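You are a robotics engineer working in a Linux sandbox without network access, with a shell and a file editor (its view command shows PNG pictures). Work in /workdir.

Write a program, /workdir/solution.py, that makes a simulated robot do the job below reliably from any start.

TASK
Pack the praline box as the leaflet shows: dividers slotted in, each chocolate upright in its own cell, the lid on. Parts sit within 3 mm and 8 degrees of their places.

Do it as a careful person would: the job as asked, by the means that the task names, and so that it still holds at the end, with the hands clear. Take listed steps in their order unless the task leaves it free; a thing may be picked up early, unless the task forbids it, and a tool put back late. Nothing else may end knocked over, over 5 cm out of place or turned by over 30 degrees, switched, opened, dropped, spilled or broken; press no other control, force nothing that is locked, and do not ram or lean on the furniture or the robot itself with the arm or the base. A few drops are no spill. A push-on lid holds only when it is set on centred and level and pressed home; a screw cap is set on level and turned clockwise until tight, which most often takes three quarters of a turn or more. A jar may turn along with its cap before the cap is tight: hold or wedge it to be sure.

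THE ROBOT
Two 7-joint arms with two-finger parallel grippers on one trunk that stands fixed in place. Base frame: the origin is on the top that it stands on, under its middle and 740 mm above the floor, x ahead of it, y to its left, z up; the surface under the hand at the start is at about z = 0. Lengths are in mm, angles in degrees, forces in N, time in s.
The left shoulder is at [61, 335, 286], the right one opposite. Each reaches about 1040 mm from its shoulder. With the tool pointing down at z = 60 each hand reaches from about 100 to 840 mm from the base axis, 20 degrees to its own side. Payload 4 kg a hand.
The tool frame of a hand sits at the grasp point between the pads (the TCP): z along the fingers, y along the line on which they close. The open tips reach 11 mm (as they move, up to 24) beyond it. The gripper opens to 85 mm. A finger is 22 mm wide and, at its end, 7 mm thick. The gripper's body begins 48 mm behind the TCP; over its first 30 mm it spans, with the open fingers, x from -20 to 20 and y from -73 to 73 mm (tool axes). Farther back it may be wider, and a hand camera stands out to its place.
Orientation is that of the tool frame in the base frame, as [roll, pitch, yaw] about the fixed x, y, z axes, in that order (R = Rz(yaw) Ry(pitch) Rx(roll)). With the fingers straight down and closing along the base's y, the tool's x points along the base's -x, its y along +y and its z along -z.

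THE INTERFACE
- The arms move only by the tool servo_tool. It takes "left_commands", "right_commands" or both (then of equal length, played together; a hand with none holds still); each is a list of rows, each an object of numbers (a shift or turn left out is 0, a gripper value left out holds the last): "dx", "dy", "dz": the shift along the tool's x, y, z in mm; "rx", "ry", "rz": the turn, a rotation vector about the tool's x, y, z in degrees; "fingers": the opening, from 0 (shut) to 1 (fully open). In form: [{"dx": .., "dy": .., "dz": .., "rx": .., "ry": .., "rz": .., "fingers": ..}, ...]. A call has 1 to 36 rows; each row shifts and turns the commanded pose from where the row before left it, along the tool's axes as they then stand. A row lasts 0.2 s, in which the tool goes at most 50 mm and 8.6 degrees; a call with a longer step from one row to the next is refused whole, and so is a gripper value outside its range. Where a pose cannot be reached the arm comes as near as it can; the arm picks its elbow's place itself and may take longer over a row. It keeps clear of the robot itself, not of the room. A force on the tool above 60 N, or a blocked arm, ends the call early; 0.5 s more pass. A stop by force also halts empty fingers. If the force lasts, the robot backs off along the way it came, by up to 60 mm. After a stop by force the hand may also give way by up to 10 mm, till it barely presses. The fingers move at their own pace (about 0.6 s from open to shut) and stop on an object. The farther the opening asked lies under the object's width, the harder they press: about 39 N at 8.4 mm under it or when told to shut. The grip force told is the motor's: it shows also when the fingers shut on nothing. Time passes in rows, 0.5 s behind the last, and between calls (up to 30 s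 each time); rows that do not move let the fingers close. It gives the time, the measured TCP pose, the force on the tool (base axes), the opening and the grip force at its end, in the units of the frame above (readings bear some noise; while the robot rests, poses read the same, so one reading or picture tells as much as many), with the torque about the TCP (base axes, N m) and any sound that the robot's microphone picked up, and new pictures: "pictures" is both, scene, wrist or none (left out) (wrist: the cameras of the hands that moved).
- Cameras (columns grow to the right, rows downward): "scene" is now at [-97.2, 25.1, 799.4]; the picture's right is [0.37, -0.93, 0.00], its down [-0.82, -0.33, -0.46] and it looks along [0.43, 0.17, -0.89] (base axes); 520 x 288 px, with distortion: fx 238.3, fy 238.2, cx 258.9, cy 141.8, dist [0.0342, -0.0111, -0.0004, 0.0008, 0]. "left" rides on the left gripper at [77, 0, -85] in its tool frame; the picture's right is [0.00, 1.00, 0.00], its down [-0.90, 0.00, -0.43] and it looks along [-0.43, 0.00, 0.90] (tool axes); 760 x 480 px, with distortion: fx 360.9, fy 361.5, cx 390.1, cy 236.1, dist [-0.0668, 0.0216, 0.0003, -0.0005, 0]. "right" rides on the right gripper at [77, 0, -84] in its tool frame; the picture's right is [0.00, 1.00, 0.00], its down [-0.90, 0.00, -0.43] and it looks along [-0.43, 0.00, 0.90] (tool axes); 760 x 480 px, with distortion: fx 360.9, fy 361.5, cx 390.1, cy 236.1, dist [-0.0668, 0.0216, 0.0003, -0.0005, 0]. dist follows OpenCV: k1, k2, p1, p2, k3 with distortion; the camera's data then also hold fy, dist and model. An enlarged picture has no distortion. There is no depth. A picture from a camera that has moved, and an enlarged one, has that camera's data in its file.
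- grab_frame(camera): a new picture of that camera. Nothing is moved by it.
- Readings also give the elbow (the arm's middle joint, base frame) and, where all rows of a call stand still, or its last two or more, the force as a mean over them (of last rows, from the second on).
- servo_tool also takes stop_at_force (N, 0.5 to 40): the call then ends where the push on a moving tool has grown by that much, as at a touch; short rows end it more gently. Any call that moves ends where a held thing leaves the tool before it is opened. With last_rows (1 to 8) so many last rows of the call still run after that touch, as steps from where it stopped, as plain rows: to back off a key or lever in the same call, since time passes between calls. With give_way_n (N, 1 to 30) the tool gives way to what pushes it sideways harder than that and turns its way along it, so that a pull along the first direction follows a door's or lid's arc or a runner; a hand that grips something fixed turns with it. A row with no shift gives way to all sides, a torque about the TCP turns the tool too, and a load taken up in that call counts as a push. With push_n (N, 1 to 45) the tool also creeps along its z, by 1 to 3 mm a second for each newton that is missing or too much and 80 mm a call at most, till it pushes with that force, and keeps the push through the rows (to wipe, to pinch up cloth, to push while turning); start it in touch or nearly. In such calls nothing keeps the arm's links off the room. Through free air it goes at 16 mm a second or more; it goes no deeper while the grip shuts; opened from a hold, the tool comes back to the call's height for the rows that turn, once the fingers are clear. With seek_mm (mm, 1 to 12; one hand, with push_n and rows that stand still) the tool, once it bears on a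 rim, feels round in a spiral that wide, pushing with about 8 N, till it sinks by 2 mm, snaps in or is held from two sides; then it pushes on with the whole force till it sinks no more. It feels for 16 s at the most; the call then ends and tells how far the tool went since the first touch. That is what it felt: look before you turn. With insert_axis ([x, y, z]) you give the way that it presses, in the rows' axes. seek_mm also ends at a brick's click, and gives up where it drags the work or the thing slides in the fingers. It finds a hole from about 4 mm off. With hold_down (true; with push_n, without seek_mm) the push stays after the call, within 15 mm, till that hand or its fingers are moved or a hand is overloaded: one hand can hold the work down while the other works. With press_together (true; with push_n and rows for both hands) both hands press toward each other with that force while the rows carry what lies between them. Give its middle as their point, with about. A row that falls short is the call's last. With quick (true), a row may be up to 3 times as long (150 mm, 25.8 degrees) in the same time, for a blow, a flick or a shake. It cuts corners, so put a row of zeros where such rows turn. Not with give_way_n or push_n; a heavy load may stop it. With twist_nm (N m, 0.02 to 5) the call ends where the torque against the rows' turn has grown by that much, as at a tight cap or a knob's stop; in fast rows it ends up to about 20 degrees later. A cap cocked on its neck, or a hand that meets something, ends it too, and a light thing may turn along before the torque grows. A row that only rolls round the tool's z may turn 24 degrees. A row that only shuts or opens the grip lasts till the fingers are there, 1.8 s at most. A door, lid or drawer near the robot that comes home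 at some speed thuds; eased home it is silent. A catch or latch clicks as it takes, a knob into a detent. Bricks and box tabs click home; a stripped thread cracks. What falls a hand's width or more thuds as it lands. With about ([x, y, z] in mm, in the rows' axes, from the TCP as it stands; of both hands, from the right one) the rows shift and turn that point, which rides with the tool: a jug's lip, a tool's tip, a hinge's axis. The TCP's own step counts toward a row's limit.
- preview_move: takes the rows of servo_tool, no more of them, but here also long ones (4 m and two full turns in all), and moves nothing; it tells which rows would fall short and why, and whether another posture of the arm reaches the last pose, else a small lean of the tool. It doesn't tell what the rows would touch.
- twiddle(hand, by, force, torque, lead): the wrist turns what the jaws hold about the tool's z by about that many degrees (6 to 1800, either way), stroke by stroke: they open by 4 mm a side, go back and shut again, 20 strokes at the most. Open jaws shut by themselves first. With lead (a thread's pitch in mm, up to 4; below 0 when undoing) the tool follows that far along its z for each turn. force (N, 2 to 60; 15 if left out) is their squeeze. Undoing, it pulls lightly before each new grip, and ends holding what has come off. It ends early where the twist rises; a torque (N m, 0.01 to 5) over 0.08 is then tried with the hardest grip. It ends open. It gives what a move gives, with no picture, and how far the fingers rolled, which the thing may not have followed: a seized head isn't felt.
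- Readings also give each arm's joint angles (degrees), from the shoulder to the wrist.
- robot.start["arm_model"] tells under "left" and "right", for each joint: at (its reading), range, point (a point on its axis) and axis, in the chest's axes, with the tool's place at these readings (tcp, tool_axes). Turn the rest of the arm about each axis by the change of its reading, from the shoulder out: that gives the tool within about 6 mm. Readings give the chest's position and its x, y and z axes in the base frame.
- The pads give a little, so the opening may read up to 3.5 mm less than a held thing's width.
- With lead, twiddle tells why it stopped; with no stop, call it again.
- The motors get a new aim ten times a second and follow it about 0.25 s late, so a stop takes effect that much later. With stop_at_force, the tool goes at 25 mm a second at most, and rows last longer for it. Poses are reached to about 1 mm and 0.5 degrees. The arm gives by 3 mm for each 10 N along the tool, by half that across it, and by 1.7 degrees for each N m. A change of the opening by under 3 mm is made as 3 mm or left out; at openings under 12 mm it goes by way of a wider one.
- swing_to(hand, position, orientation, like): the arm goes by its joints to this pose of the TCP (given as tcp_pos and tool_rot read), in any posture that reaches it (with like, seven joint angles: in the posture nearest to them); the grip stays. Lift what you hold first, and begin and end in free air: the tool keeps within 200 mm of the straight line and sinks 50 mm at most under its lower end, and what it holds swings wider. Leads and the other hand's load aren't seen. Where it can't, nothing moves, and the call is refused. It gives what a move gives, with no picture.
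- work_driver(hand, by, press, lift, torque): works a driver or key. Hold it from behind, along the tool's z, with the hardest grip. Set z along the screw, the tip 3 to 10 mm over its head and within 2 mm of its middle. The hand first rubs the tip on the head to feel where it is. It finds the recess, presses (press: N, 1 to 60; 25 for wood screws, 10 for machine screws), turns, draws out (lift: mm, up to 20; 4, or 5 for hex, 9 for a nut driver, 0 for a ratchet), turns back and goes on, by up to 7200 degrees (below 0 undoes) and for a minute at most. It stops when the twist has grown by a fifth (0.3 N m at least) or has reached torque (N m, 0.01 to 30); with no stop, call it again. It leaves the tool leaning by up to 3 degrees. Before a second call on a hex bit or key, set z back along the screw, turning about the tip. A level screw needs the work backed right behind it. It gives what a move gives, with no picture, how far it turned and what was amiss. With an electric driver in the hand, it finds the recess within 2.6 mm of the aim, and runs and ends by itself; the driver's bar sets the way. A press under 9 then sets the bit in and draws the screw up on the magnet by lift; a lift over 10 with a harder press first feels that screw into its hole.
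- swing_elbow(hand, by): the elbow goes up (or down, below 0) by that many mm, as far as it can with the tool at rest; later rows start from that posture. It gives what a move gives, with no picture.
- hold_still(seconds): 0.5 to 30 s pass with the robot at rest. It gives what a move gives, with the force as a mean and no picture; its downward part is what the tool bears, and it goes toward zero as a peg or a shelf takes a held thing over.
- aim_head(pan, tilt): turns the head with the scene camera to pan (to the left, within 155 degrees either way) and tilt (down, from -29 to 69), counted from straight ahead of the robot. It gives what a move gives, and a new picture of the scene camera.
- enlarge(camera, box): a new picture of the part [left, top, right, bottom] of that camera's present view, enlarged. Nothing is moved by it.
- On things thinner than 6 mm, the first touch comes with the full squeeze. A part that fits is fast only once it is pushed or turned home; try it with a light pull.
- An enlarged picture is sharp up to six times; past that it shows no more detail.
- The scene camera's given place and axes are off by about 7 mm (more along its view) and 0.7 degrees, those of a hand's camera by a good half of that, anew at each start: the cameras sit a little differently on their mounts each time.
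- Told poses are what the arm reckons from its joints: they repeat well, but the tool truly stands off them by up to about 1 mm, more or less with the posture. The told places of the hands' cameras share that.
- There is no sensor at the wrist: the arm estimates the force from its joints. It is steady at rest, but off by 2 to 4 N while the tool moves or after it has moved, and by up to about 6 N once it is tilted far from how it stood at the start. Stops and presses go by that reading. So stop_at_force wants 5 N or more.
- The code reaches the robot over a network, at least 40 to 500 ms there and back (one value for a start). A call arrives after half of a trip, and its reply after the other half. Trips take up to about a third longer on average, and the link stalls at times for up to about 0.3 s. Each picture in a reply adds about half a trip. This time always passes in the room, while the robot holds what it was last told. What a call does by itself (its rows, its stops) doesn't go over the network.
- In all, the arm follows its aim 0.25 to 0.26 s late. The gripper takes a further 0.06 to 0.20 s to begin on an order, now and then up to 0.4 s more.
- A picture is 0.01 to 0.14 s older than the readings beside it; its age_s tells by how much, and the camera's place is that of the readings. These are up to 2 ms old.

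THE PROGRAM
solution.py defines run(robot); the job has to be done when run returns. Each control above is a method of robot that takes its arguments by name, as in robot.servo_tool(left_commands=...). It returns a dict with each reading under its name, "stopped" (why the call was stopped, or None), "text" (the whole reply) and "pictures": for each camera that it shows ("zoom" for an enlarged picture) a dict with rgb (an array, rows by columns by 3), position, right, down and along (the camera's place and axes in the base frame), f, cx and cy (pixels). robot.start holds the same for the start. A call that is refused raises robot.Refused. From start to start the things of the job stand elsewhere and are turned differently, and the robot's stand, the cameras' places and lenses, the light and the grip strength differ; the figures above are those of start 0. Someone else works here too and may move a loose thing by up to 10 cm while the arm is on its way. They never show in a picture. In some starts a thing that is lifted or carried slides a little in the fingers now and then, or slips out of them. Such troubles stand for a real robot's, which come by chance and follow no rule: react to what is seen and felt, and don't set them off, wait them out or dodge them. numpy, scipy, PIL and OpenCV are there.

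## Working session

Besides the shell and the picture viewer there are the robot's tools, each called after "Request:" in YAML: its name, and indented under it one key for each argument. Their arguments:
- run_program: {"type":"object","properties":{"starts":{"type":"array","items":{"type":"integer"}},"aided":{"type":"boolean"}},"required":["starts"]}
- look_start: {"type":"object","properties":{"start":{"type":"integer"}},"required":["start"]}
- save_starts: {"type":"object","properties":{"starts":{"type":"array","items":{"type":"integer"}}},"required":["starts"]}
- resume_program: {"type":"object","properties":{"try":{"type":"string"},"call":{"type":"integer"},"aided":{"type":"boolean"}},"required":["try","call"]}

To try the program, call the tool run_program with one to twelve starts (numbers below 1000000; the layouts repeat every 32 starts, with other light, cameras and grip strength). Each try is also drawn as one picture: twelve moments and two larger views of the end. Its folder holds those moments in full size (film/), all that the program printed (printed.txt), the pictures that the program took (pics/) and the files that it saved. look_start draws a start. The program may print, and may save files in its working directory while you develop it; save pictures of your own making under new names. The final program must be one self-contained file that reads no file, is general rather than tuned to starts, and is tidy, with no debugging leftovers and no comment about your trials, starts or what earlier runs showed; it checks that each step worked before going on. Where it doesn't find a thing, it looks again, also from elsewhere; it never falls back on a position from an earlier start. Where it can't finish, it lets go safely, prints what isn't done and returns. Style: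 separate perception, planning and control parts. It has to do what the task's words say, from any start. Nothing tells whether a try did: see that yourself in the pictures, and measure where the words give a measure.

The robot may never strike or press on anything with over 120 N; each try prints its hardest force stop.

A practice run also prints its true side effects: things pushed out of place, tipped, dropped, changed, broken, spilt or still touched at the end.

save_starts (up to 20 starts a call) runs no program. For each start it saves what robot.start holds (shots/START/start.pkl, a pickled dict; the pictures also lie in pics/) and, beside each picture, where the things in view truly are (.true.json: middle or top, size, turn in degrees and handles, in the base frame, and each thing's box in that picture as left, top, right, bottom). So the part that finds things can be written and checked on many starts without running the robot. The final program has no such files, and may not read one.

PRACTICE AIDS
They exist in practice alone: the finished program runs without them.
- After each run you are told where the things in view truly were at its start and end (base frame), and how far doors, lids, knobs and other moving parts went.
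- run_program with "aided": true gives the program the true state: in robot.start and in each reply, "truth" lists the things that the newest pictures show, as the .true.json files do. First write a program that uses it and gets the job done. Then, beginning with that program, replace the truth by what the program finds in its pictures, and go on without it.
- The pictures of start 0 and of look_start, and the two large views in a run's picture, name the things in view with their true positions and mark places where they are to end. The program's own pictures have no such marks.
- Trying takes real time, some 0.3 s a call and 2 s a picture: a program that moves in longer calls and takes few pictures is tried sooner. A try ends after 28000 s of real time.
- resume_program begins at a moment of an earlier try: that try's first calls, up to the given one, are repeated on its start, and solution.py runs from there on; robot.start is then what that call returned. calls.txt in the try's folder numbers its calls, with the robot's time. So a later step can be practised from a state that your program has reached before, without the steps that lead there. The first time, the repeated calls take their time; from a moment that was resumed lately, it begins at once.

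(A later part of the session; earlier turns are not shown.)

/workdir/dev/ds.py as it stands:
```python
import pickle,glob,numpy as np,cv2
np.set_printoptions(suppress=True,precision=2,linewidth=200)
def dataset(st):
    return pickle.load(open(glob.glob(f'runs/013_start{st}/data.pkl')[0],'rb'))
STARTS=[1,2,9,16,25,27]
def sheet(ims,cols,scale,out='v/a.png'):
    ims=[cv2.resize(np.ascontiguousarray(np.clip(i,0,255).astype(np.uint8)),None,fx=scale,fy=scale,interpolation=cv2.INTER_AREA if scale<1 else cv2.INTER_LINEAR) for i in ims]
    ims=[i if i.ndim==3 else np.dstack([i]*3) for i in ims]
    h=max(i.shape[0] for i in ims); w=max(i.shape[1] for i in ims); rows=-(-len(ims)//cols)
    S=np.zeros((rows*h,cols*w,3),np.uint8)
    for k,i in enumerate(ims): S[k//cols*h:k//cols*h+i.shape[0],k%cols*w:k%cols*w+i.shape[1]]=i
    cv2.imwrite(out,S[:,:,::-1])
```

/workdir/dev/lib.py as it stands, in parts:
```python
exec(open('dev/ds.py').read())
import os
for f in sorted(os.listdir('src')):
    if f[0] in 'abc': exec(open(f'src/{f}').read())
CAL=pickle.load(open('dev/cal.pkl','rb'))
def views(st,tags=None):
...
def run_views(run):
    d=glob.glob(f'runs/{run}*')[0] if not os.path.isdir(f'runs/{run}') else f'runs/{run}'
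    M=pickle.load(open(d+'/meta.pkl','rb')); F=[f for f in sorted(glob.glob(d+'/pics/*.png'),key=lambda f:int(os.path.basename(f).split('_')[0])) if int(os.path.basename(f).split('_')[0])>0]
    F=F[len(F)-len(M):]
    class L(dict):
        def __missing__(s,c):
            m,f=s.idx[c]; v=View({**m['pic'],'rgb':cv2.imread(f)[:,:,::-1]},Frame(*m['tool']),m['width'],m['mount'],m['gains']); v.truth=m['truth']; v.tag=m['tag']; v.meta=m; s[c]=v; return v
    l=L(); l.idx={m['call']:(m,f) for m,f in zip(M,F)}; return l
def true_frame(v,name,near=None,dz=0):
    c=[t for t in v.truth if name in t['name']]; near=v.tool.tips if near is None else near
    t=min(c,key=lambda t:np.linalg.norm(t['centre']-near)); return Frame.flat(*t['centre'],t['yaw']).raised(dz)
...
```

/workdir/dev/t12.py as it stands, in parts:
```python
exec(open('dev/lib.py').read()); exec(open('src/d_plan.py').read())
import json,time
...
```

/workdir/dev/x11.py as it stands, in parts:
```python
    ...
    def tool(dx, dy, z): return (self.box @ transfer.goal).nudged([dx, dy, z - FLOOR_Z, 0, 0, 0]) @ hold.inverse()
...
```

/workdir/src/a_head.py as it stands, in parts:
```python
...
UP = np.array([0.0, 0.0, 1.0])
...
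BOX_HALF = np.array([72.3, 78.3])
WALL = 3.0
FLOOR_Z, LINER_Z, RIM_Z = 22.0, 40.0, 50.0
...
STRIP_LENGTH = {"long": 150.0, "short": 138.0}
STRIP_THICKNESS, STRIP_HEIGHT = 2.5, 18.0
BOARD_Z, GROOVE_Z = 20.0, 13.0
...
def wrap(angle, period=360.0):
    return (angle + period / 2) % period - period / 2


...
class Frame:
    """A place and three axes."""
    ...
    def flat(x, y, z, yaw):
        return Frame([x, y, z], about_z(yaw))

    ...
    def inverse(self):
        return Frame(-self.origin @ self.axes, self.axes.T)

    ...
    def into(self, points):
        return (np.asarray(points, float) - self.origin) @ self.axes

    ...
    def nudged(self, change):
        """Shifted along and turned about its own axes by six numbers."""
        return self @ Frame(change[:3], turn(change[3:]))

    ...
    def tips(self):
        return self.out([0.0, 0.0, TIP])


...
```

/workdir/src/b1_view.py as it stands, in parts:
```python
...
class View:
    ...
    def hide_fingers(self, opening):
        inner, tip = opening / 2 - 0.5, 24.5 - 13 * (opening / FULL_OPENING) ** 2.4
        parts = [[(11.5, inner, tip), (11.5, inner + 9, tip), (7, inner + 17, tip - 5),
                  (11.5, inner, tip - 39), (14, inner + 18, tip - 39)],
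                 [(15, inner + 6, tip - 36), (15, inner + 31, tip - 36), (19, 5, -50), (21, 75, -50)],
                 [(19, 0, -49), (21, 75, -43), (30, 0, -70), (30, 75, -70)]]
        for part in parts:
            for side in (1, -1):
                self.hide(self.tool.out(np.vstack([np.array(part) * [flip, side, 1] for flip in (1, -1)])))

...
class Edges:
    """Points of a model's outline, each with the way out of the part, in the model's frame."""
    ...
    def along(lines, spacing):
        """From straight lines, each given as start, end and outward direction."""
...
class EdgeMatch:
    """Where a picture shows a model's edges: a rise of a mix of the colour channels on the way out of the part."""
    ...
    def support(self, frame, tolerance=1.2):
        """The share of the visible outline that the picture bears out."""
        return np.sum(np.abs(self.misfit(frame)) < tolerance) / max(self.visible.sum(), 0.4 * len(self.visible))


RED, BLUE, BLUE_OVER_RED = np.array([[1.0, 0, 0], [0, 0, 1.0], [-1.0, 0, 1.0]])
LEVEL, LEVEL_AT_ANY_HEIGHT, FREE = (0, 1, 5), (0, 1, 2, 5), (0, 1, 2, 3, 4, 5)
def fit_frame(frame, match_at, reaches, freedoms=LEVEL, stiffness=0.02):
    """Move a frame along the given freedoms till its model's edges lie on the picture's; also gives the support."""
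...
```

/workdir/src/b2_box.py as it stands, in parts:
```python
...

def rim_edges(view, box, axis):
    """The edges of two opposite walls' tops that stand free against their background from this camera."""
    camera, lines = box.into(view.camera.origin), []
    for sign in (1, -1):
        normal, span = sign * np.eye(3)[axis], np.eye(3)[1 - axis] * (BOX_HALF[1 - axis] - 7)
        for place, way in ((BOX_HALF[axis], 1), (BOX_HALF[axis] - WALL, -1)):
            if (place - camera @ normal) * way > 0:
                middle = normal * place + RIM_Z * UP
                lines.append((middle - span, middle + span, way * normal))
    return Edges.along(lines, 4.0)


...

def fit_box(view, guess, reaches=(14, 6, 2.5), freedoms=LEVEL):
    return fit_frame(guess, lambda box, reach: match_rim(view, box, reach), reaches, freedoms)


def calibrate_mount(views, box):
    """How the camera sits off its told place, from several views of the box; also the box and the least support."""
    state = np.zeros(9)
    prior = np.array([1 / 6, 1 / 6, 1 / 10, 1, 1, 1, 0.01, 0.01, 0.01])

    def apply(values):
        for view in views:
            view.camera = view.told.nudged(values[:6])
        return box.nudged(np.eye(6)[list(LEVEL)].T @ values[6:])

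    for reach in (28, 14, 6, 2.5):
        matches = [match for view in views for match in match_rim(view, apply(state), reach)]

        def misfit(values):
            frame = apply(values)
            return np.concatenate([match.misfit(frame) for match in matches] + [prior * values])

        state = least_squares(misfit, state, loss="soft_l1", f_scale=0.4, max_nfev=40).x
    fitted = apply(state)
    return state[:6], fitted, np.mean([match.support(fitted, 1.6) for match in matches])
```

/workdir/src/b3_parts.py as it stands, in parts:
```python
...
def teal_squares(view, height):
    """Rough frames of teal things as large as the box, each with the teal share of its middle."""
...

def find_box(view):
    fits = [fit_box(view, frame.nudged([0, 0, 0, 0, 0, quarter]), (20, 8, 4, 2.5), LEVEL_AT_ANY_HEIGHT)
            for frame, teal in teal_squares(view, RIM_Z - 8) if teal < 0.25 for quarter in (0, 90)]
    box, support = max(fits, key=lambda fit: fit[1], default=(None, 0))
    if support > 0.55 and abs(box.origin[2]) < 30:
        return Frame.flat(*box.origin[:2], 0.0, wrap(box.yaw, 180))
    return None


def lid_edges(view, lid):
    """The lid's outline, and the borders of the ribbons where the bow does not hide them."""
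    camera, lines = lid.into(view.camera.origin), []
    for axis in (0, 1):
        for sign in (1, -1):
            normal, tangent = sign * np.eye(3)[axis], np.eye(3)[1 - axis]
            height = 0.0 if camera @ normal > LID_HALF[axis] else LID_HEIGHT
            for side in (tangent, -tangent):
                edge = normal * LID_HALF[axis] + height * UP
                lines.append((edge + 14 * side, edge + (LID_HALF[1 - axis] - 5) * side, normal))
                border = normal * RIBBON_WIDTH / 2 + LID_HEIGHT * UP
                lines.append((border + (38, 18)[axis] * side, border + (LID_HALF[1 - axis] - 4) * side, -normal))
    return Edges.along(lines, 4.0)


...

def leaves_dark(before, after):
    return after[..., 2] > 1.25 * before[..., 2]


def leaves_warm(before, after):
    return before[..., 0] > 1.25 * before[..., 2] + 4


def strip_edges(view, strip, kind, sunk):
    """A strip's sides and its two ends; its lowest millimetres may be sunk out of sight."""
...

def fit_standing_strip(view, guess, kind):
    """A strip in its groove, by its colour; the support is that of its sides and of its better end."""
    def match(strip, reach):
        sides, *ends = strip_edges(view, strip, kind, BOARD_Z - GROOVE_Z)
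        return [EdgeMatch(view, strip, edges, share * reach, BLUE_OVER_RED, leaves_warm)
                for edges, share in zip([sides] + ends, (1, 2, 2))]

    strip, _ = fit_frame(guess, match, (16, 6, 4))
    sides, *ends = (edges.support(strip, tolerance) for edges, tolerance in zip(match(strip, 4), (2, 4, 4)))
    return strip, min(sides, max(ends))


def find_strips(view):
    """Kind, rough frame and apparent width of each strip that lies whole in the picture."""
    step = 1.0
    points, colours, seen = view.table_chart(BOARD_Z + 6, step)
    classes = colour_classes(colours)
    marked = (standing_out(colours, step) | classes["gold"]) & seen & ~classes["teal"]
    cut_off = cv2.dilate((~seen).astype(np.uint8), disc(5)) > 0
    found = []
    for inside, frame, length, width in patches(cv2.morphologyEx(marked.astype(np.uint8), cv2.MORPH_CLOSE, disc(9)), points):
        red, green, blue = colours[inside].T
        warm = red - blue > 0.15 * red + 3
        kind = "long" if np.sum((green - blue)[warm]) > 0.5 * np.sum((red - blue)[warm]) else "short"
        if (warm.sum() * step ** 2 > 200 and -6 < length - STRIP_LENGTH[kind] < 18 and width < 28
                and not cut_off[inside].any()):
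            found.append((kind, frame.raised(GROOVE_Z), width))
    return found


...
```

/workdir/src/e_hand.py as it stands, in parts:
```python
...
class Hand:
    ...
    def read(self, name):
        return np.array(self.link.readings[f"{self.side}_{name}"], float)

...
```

```bash
cd /workdir; cat > dev/ed.py <<'E'
def sub(f,a,b,n=1):
    s=open(f).read(); assert s.count(a)>=1,(f,a); open(f,'w').write(s.replace(a,b) if n==0 else s.replace(a,b,n))
def between(f,a,b,new):
    s=open(f).read(); i=s.index(a); j=len(s) if b is None else s.index(b,i); open(f,'w').write(s[:i]+new+s[j:])
E
python3 - <<'E'
exec(open('dev/ed.py').read())
between('src/b3_parts.py','def fit_standing_strip','def find_strips','''def end_shifts(view, strip, ends, reach, mix, plausible):
    """How far along its length each end of a strip lies from the model's, where the picture shows it."""
    shifts = []
    for edges in ends:
        match = EdgeMatch(view, strip, edges, reach, mix, plausible)
        here, ahead = match.misfit(strip), match.misfit(strip.nudged([1, 0, 0, 0, 0, 0]))
        shifts.append(float(np.median(here / (here - ahead))) if match.found.mean() > 0.7 else None)
    return shifts


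def fit_standing_strip(view, guess, kind):
    """A strip in its groove, found by its colour; or None."""
    def edges(strip):
        return strip_edges(view, strip, kind, BOARD_Z - GROOVE_Z)

    def sides(strip, reach):
        return [EdgeMatch(view, strip, edges(strip)[0], reach, BLUE_OVER_RED, leaves_warm)]

    strip, _ = fit_frame(guess, sides, (20, 6, 4), (1, 5))
    shifts = [shift for shift in end_shifts(view, strip, edges(strip)[1:], 32, BLUE_OVER_RED, leaves_warm)
              if shift is not None]
    if not shifts or np.ptp(shifts) > 5:
        return None
    strip = strip.nudged([np.mean(shifts), 0, 0, 0, 0, 0])
    return strip if sides(strip, 4)[0].support(strip, 2.0) > 0.6 else None


''')
between('src/b2_box.py','def rim_edges','def fit_box','''def wall_lines(view, box, axis, sign):
    """The edges of a wall's top that stand free against their background from this camera."""
    normal, span = sign * np.eye(3)[axis], np.eye(3)[1 - axis] * (BOX_HALF[1 - axis] - 7)
    camera = box.into(view.camera.origin) @ normal
    return [(normal * place + RIM_Z * UP - span, normal * place + RIM_Z * UP + span, way * normal)
            for place, way in ((BOX_HALF[axis], 1), (BOX_HALF[axis] - WALL, -1)) if (place - camera) * way > 0]


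def match_walls(view, box, reach, walls):
    edges = Edges.along([line for wall in walls for line in wall_lines(view, box, *wall)], 4.0)
    return EdgeMatch(view, box, edges, reach, RED, leaves_teal, bias=0.2)


def match_rim(view, box, reach):
    return [match_walls(view, box, reach, [(axis, 1), (axis, -1)]) for axis in (0, 1)]


''')
between('src/b3_parts.py','def find_box','def lid_edges','''def find_box(view):
    """The open box, if the picture shows all its four walls."""
    def least_wall_support(box):
        return min(match_walls(view, box, 2.5, [(axis, sign)]).support(box) for axis in (0, 1) for sign in (1, -1))

    fits = [fit_box(view, frame.nudged([0, 0, 0, 0, 0, quarter]), (20, 8, 4, 2.5), LEVEL_AT_ANY_HEIGHT)[0]
            for frame, teal in teal_squares(view, RIM_Z - 8) if teal < 0.25 for quarter in (0, 90)]
    box = max(fits, key=least_wall_support, default=None)
    if box is not None and least_wall_support(box) > 0.5 and abs(box.origin[2]) < 30:
        return Frame.flat(*box.origin[:2], 0.0, wrap(box.yaw, 180))
    return None


''')
E
cat > /tmp/a.py <<'E'
exec(open('dev/lib.py').read())
import time
for run in ('014_start18','014_start7','014_start1'):
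    V=run_views(run); o=[]
    for c,(m,f) in V.idx.items():
        v=V[c]
        if m['tag'] in('search','calibrate'):
            b=find_box(v); 
            if b is not None or m['tag']=='calibrate': o.append((c,None if b is None else (*b.origin[:2].round(),round(b.yaw))))
        elif 30<m['width']<40:
            for kind in('long','short'):
                tr=true_frame(v,kind,dz=-9)
                if np.linalg.norm(tr.origin[:2]-v.tool.tips[:2])<50:
                    for d in ([4,5,0,0,0,1],[-5,-5,0,0,0,-1]):
                        s=fit_standing_strip(v,tr.nudged(d),kind)
                        print('  ',c,kind,None if s is None else ((tr.inverse()@s).origin,round((tr.inverse()@s).yaw,2)),end='')
                    print()
    print(str(o).replace('np.float64',''))
E
python3 /tmp/a.py
```

```text
   43 long (array([-0.09,  1.02,  0.  ]), 0.25)   43 long (array([-0.07,  1.02,  0.  ]), 0.26)
   45 long (array([-0.28,  0.85,  0.  ]), 0.23)   45 long (array([-0.26,  0.85,  0.  ]), 0.25)
   60 long (array([0.46, 1.2 , 0.  ]), 0.29)   60 long (array([0.51, 1.2 , 0.  ]), 0.3)
   60 short None   60 short None
   75 short (array([0.02, 0.87, 0.  ]), 0.31)   75 short (array([0.02, 0.87, 0.  ]), 0.29)
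   89 short (array([-0.09,  0.87,  0.  ]), 0.29)   89 short (array([-0.09,  0.88,  0.  ]), 0.28)
[(26, ((328.0), (34.0), 0)), (29, ((329.0), (36.0), 0)), (32, None), (34, ((326.0), (37.0), 0)), (37, ((325.0), (37.0), 0)), (40, ((324.0), (35.0), 0))]
   80 long (array([-1.31, -0.8 ,  0.  ]), -0.05)   80 long (array([-1.16, -0.8 ,  0.  ]), -0.05)
   80 short None   80 short None
   82 long (array([-1.37, -0.58,  0.  ]), -0.07)   82 long (array([-1.22, -0.58,  0.  ]), -0.07)
   82 short None   82 short None
   120 long (array([-1.16, -0.46,  0.  ]), -0.07)   120 long (array([-1.26, -0.46,  0.  ]), -0.05)
   142 long (array([-2.13, -0.24,  0.  ]), -0.09)   142 long (array([-0.99, -0.24,  0.  ]), -0.07)
   144 long (array([-0.84, -0.44,  0.  ]), -0.05)   144 long (array([-0.92, -0.44,  0.  ]), -0.04)
   146 long (array([-1.03, -0.4 ,  0.  ]), -0.1)   146 long (array([-1.11, -0.4 ,  0.  ]), -0.08)
   163 short (array([-1.34, -0.12,  0.  ]), -0.14)   163 short (array([-1.26, -0.12,  0.  ]), -0.14)
[(32, ((323.0), (-18.0), 0)), (35, ((323.0), (-18.0), 0)), (62, ((327.0), (-10.0), 1)), (64, ((329.0), (-13.0), 1)), (67, ((328.0), (-9.0), 1)), (69, None), (73, None), (76, ((320.0), (-10.0), 1)), (78, ((321.0), (-16.0), 1))]
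[(21, ((271.0), (236.0), 0)), (24, ((270.0), (236.0), 0)), (26, ((273.0), (239.0), 0)), (30, ((274.0), (238.0), 0)), (35, ((270.0), (237.0), 0)), (40, ((279.0), (236.0), 0)), (43, ((277.0), (238.0), 0)), (45, ((270.0), (240.0), 0)), (48, ((267.0), (240.0), 0)), (50, ((267.0), (236.0), 0)), (52, ((271.0), (232.0), 0)), (54, ((279.0), (237.0), 0)), (58, ((277.0), (239.0), 0)), (60, ((270.0), (240.0), 0)), (63, ((268.0), (239.0), 0)), (65, ((269.0), (236.0), 0)), (67, ((271.0), (232.0), 0)), (69, ((277.0), (235.0), 0)), (72, None), (74, ((270.0), (241.0), 0)), (77, ((267.0), (240.0), 0)), (80, ((268.0), (236.0), 0)), (82, ((271.0), (234.0), 0))]
```

```bash
cd /workdir; python3 - <<'E'
exec(open('dev/ed.py').read())
sub('src/b3_parts.py','def find_strips','''def fit_held_strip(view, guess, kind):
    """A strip in the fingers, seen edge on, or None; also how far its far end is off in height, where it shows."""
    def edges(strip):
        return strip_edges(view, strip, kind, 0.0)

    def sides(strip, reach):
        return [EdgeMatch(view, strip, edges(strip)[0], reach, BLUE, leaves_dark)]

    strip, support = fit_frame(guess, sides, (8, 3, 2.5), (1, 5))
    if support < 0.35:
        return None, None
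    camera = strip.into(view.camera.origin)
    slopes = (np.array([0.5, -0.5]) * STRIP_LENGTH[kind] - camera[0]) / (camera[2] - STRIP_HEIGHT)
    shifts = end_shifts(view, strip, edges(strip)[1:], 24, BLUE, leaves_dark)
    (near_slope, near), (far_slope, far) = sorted(zip(slopes, shifts), key=lambda end: abs(end[0]))
    DBG.say("   ends", near, far, support)  # DBG
    if near is None:
        return None, None
    return strip.nudged([near, 0, 0, 0, 0, 0]), None if far is None else (far - near) / (far_slope - near_slope)


def find_strips''')
between('src/b3_parts.py','def find_box','def lid_edges','''def find_box(view, walls=4):
    """The open box, if the picture shows so many of its walls."""
    def support(box):
        return sorted(match_walls(view, box, 2.5, [(axis, sign)]).support(box)
                      for axis in (0, 1) for sign in (1, -1))[4 - walls]

    fits = [fit_box(view, frame.nudged([0, 0, 0, 0, 0, quarter]), (20, 8, 4, 2.5), LEVEL_AT_ANY_HEIGHT)[0]
            for frame, teal in teal_squares(view, RIM_Z - 8) if teal < 0.25 for quarter in (0, 90)]
    box = max(fits, key=support, default=None)
    if box is not None and support(box) > 0.5 and abs(box.origin[2]) < 30:
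        return Frame.flat(*box.origin[:2], 0.0, wrap(box.yaw, 180))
    return None


''')
sub('dev/lib.py','import os\n','''import os
class DBG:
    say=staticmethod(lambda *a: print(*[np.round(x,2) if isinstance(x,float) else x for x in a]))
''')
E
cat > /tmp/a.py <<'E'
exec(open('dev/lib.py').read())
import time
for run in ('014_start18','014_start7'):
    V=run_views(run); o=[]; last=None
    for c,(m,f) in V.idx.items():
        v=V[c]
        if 1<m['width']<5:
            t=min([t for t in v.truth if 'strip' in t['name']],key=lambda t:np.linalg.norm(t['centre']-v.tool.tips)); kind=t['name'].split()[0]
            if t['centre'][2]<58: continue
            tr=true_frame(v,kind,dz=-9)
            s,dz=fit_held_strip(v,tr,kind)
            print('  ',c,kind,None if s is None else ((tr.inverse()@s).origin,round((tr.inverse()@s).yaw,2),(v.tool.inverse()@s).origin),dz)
E
python3 /tmp/a.py
```

```text
   ends -4.01 None 0.88
   50 long (array([-4.01,  0.32,  0.  ]), 0.29, array([ 3.95,  1.02, 33.04])) None
   ends 0.04 None 0.72
   52 long (array([0.04, 0.92, 0.  ]), 0.27, array([-0.27,  0.9 , 32.59])) None
   ends -4.74 None 0.89
   66 long (array([-4.74,  1.11,  0.  ]), -0.56, array([ 4.69,  0.8 , 32.69])) None
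   ends None None 0.72
   68 long None None
   ends -1.29 None 0.88
   80 short (array([-1.29,  0.62,  0.  ]), 0.37, array([-0.69,  0.26, 33.88])) None
   ends -0.12 None 0.76
   82 short (array([-0.12, -0.13,  0.  ]), 0.35, array([-1.12, -0.09, 33.39])) None
   ends -0.55 None 0.87
   94 short (array([-0.55,  0.05,  0.  ]), -0.1, array([-0.84,  0.44, 34.08])) None
   ends -2.0 None 0.8
   96 short (array([-2.  ,  0.92,  0.  ]), -0.03, array([ 0.58,  0.69, 34.12])) None
   ends 0.68 None 0.76
   87 long (array([ 0.68, -0.02,  0.  ]), 0.32, array([-3.  ,  0.36, 31.79])) None
   ends 0.69 None 0.68
   89 long (array([0.69, 0.04, 0.  ]), -0.09, array([-3.13,  0.39, 31.31])) None
   ends 0.74 None 0.7
   91 long (array([ 0.74, -0.12,  0.  ]), -0.1, array([-2.93,  0.43, 31.81])) None
   ends 1.34 None 0.7
   94 long (array([1.34, 0.45, 0.  ]), -0.13, array([-3.03,  0.5 , 31.71])) None
   ends 0.76 None 0.78
   97 long (array([0.76, 0.19, 0.  ]), -0.1, array([-3.15,  0.84, 32.01])) None
   ends 0.79 2.06 0.69
   100 long (array([ 0.79, -0.03,  0.  ]), -0.07, array([-3.13,  0.36, 32.01])) 0.8208208157972702
   ends 0.95 None 0.69
   103 long (array([0.95, 0.12, 0.  ]), -0.06, array([-2.99,  0.42, 31.81])) None
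   ends 0.73 None 0.7
   106 long (array([0.73, 0.49, 0.  ]), -0.1, array([-3.07,  0.48, 32.01])) None
   ends 1.51 None 0.68
   109 long (array([ 1.51, -0.22,  0.  ]), -0.08, array([-3.15,  0.18, 31.91])) None
   ends 1.51 None 0.67
   112 long (array([ 1.51, -0.02,  0.  ]), -0.08, array([-3.06,  0.28, 32.11])) None
   ends -1.3 -0.26 0.9
   168 short (array([-1.3,  1.1,  0. ]), 0.14, array([ 6.56,  1.1 , 32.57])) 0.7461138032446931
   ends -0.61 -0.78 0.75
   171 short (array([-0.61,  0.89,  0.  ]), 0.11, array([ 5.54,  1.04, 32.13])) -0.12371122328934213
```

```bash
cd /workdir; cat > /tmp/a.py <<'E'
exec(open('dev/lib.py').read())
ims=[]
for run,cs in (('014_start18',(50,66,68,80,94,96)),('014_start7',(87,168))):
    V=run_views(run)
    for c in cs:
        v=V[c]; im=v.rgb.copy(); e=cv2.Canny(v.free*255,50,100)>0; im[e]=(255,0,255)
        ims.append(np.vstack([im[25:105,355:425],im[385:480,355:425]]))
sheet(ims,8,2.8)
E
python3 /tmp/a.py
```

```text
(no output)
```

View /workdir/v/a.png

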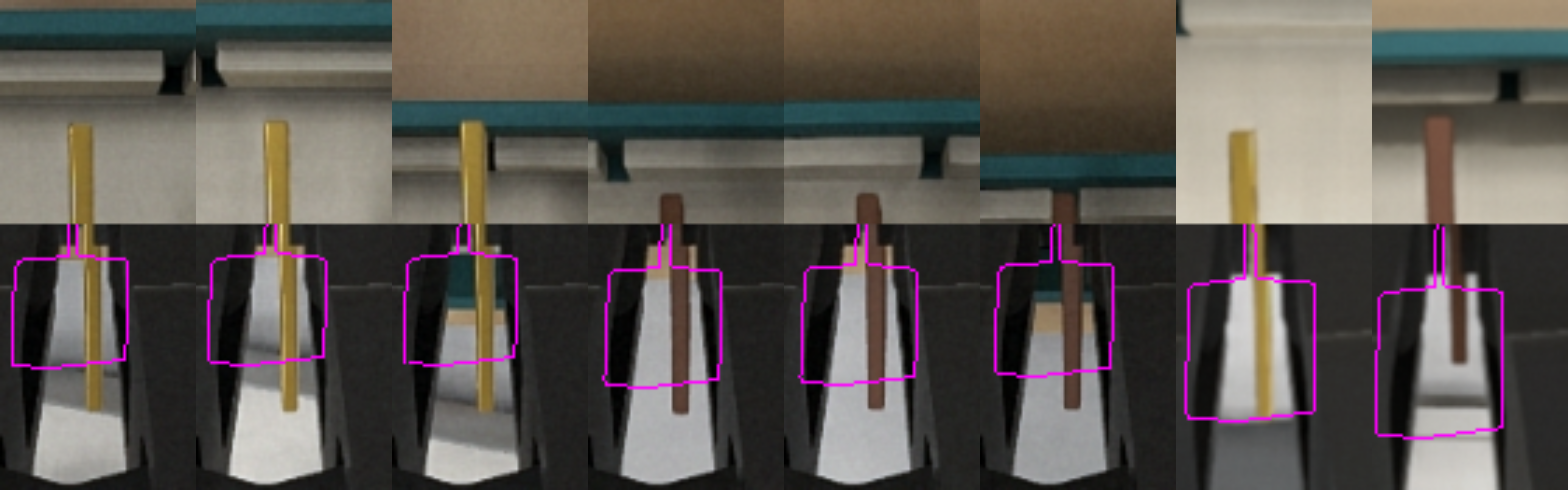

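```bash
cd /workdir; python3 - <<'E'
exec(open('dev/ed.py').read())
sub('src/b1_view.py','(19, 5, -50), (21, 75, -50)]','(14, 6, -50), (21, 75, -50)]')
sub('src/b1_view.py','[(19, 0, -49), (21, 75, -43), (30, 0, -70), (30, 75, -70)]','[(14, 0, -50), (21, 75, -43), (30, 0, -70), (30, 75, -70)]')
sub('src/b3_parts.py','''    return after[..., 2] > 1.25 * before[..., 2]
''','''    return (after[..., 2] > 1.25 * before[..., 2]) & leaves_warm(before, after)
''')
sub('src/b3_parts.py','''    return before[..., 0] > 1.25 * before[..., 2] + 4''','''    return before[..., 0] > 1.35 * before[..., 2] + 6''')
sub('src/b3_parts.py','def leaves_dark(','def leaves_strip(')
sub('src/b3_parts.py','BLUE, leaves_dark','BLUE, leaves_strip',0)
E
cat > /tmp/a.py <<'E'
exec(open('dev/lib.py').read())
import time
for run in ('014_start18','014_start7'):
    V=run_views(run); o=[]; last=None
    for c,(m,f) in V.idx.items():
        v=V[c]
        if 1<m['width']<5:
            t=min([t for t in v.truth if 'strip' in t['name']],key=lambda t:np.linalg.norm(t['centre']-v.tool.tips)); kind=t['name'].split()[0]
            if t['centre'][2]<58 or 92<c<113 and run[-1]=='7': continue
            tr=true_frame(v,kind,dz=-9)
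            s,dz=fit_held_strip(v,tr,kind)
            print('  ',c,kind,None if s is None else ((tr.inverse()@s).origin,round((tr.inverse()@s).yaw,2),(v.tool.inverse()@s).origin),dz)
E
python3 /tmp/a.py
```

```text
   ends 0.17 0.62 0.83
   50 long (array([0.17, 0.34, 0.  ]), 0.29, array([-0.21,  1.02, 32.7 ])) 0.3307402169092737
   ends 0.04 0.16 0.73
   52 long (array([0.04, 0.97, 0.  ]), 0.33, array([-0.27,  0.94, 32.59])) 0.09122135788785822
   ends -0.19 0.34 0.86
   66 long (array([-0.19,  1.09,  0.  ]), -0.53, array([ 0.15,  0.82, 32.32])) 0.3812101856056608
   ends None 1.24 0.7
   68 long None None
   ends -1.29 -0.79 0.89
   80 short (array([-1.29,  0.62,  0.  ]), 0.37, array([-0.69,  0.26, 33.88])) 0.4285382346669527
   ends -0.12 0.66 0.76
   82 short (array([-0.12, -0.11,  0.  ]), 0.37, array([-1.12, -0.08, 33.39])) 0.6578870169983508
   ends -0.55 -0.9 0.88
   94 short (array([-0.55,  0.05,  0.  ]), -0.1, array([-0.84,  0.44, 34.08])) -0.29360293014088323
   ends None -0.73 0.8
   96 short None None
   ends 0.68 None 0.75
   87 long (array([ 0.68, -0.02,  0.  ]), 0.33, array([-3.  ,  0.35, 31.79])) None
   ends 0.69 0.75 0.66
   89 long (array([0.69, 0.04, 0.  ]), -0.09, array([-3.13,  0.39, 31.31])) 0.03890833291825619
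   ends 0.74 2.57 0.69
   91 long (array([ 0.74, -0.12,  0.  ]), -0.1, array([-2.93,  0.43, 31.81])) 1.1812608659054749
   ends None -0.26 0.9
   168 short None None
   ends -0.61 -0.78 0.75
   171 short (array([-0.61,  0.89,  0.  ]), 0.11, array([ 5.54,  1.04, 32.13])) -0.12309170440669735
```

```bash
cd /workdir; python3 - <<'E'
exec(open('dev/ed.py').read())
sub('src/b1_view.py','RED, BLUE, BLUE_OVER_RED = np.array([[1.0, 0, 0], [0, 0, 1.0], [-1.0, 0, 1.0]])','RED, BLUE, BLUE_OVER_RED = np.array([[1.0, 0, 0], [0, 0, 1.0], [-1.0, 0, 1.0]])')
sub('src/b3_parts.py','''def leaves_strip(before, after):
    return (after[..., 2] > 1.25 * before[..., 2]) & leaves_warm(before, after)


''','')
sub('src/b3_parts.py','BLUE, leaves_strip','BLUE + BLUE_OVER_RED, leaves_warm',0)
sub('src/b3_parts.py','''    return before[..., 0] > 1.35 * before[..., 2] + 6''','''    return before[..., 0] > 1.25 * before[..., 2] + 6''')
sub('src/b3_parts.py','''        if (warm.sum() * step ** 2 > 200 and -6 < length - STRIP_LENGTH[kind] < 18 and width < 28
                and not cut_off[inside].any()):''','''        vivid = classes["gold" if kind == "long" else "brown"][inside].sum() > 0.25 * warm.sum()
        if (warm.sum() * step ** 2 > 200 and vivid and -6 < length - STRIP_LENGTH[kind] < 18 and width < 28
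                and not cut_off[inside].any()):''')
E
python3 /tmp/a.py | grep -v ends; cat dev/t8.py; cat > /tmp/b.py <<'E'
exec(open('dev/lib.py').read())
V=run_views('014_start7')
for c in (12,21,26,37,39,44): print(c,[(k,f.origin[:2].round(),round(w)) for k,f,w in find_strips(V[c])])
E
python3 /tmp/b.py; grep -i "left the tool" -r runs/014_start7/*.txt | head -3
```

```text
   50 long (array([0.11, 0.38, 0.  ]), 0.3, array([-0.16,  1.05, 32.7 ])) 0.3293635388370377
   52 long (array([-0.17,  0.94,  0.  ]), 0.31, array([-0.07,  0.91, 32.61])) 0.2238581832320883
   66 long (array([-0.14,  1.09,  0.  ]), -0.54, array([ 0.1 ,  0.82, 32.32])) 0.33933148379637906
   68 long (array([0.34, 1.1 , 0.  ]), -0.53, array([ 0.09,  1.04, 32.72])) 0.679368165146467
   80 short (array([-1.29,  0.62,  0.  ]), 0.37, array([-0.7 ,  0.26, 33.88])) 0.4163309858336631
   82 short (array([-0.07, -0.11,  0.  ]), 0.38, array([-1.17, -0.08, 33.38])) 0.6111153949347283
   94 short (array([-0.54,  0.05,  0.  ]), -0.09, array([-0.85,  0.44, 34.08])) -0.3093067132910962
   96 short (array([-0.83,  0.92,  0.  ]), -0.02, array([-0.57,  0.68, 33.92])) 0.07287266108222658
   87 long (array([0.69, 0.01, 0.  ]), 0.34, array([-3.  ,  0.38, 31.79])) -0.450883959954608
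   89 long (array([0.69, 0.13, 0.  ]), -0.01, array([-3.14,  0.49, 31.31])) 0.0015240834257559208
   91 long (array([ 0.76, -0.04,  0.  ]), -0.03, array([-2.94,  0.51, 31.81])) 1.0271029541162724
   168 short (array([-0.4,  1.1,  0. ]), 0.14, array([ 5.66,  1.1 , 32.57])) 0.09159697285354498
   171 short (array([-0.6 ,  0.89,  0.  ]), 0.13, array([ 5.53,  1.04, 32.13])) -0.13525463480299899
exec(open('dev/lib.py').read())
import time,collections
E=collections.defaultdict(list); t0=time.time()
for st in STARTS:
    for i,v in enumerate(views(st)):
        if v.tag=='calib' and i%3: continue
        def near(name,f):
            c=[t for t in v.truth if name in t['name']]
            if not c: return None
            t=min(c,key=lambda t:np.linalg.norm(t['centre'][:2]-f.origin[:2])); return np.r_[f.origin[:2]-t['centre'][:2],wrap(f.yaw-t['yaw'],180)]
        R=[]
        b=find_box(v)
        if b: R.append(('praline box',b.nudged([0,0,0,0,0,90]),1))
        b=find_lid(v)
        if b: R.append(('lid',b.nudged([0,0,0,0,0,90]),1))
        R+=find_strips(v); R+=find_pralines(v)
        for k,f,s in R:
            e=near(k,f)
            if e is None and k=='praline box': continue
            if e is None or np.linalg.norm(e[:2])>8 or (k in('praline box','lid','long','short') and abs(e[2])>4): print('BAD',st,i,v.tag,k,f.origin,e,round(s,2))
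            else: E[k,v.tag=='survey'].append(np.r_[e,s])
        for t in v.truth:
            k=[k for k in ('praline box','lid','long','short',*PROFILES) if k in t['name']]
            if not k: continue
            k=k[0]; f=Frame.flat(*t['centre'],t['yaw']); h=np.array(t['size'])/2
            if v.sample(v.project(f.out([[a*h[0],b*h[1],0] for a in(-1,0,1) for b in (-1,0,1)]))[None])[1].all() and not any(kk==k and np.linalg.norm(g.origin[:2]-f.origin[:2])<8 for kk,g,_ in R): print('miss',st,i,v.tag,k,v.project(f.origin).round())
for k in sorted(E): e=np.array(E[k]); print(k,len(e),'rms',np.sqrt((e[:,:3]**2).mean(0)),'max',abs(e[:,:2]).max().round(1),'s',np.percentile(e[:,3],[0,10,50,100]))
print(time.time()-t0)
12 []
21 [('long', array([166., 314.]), 6), ('short', array([232., 320.]), 7), ('short', array([264., 323.]), 7)]
26 [('short', array([268., 326.]), 7)]
37 [('long', array([173., 317.]), 10), ('long', array([206., 320.]), 9), ('short', array([238., 323.]), 7), ('short', array([270., 326.]), 7)]
39 [('short', array([236., 322.]), 12)]
44 [('long', array([169., 319.]), 11), ('long', array([201., 322.]), 9), ('short', array([234., 325.]), 8)]
runs/014_start7/log.txt:[150 240] SHORT right [270.62 119.22] stopped in row 9 (right hand): the held thing left the tool; the commanded pose is now the measured one [ 60.9  43.4 -17.4  88.9 -10.9  44.9 -94.6] [60.48 41.99  0.   90.1  10.56 65.78 24.11]
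```

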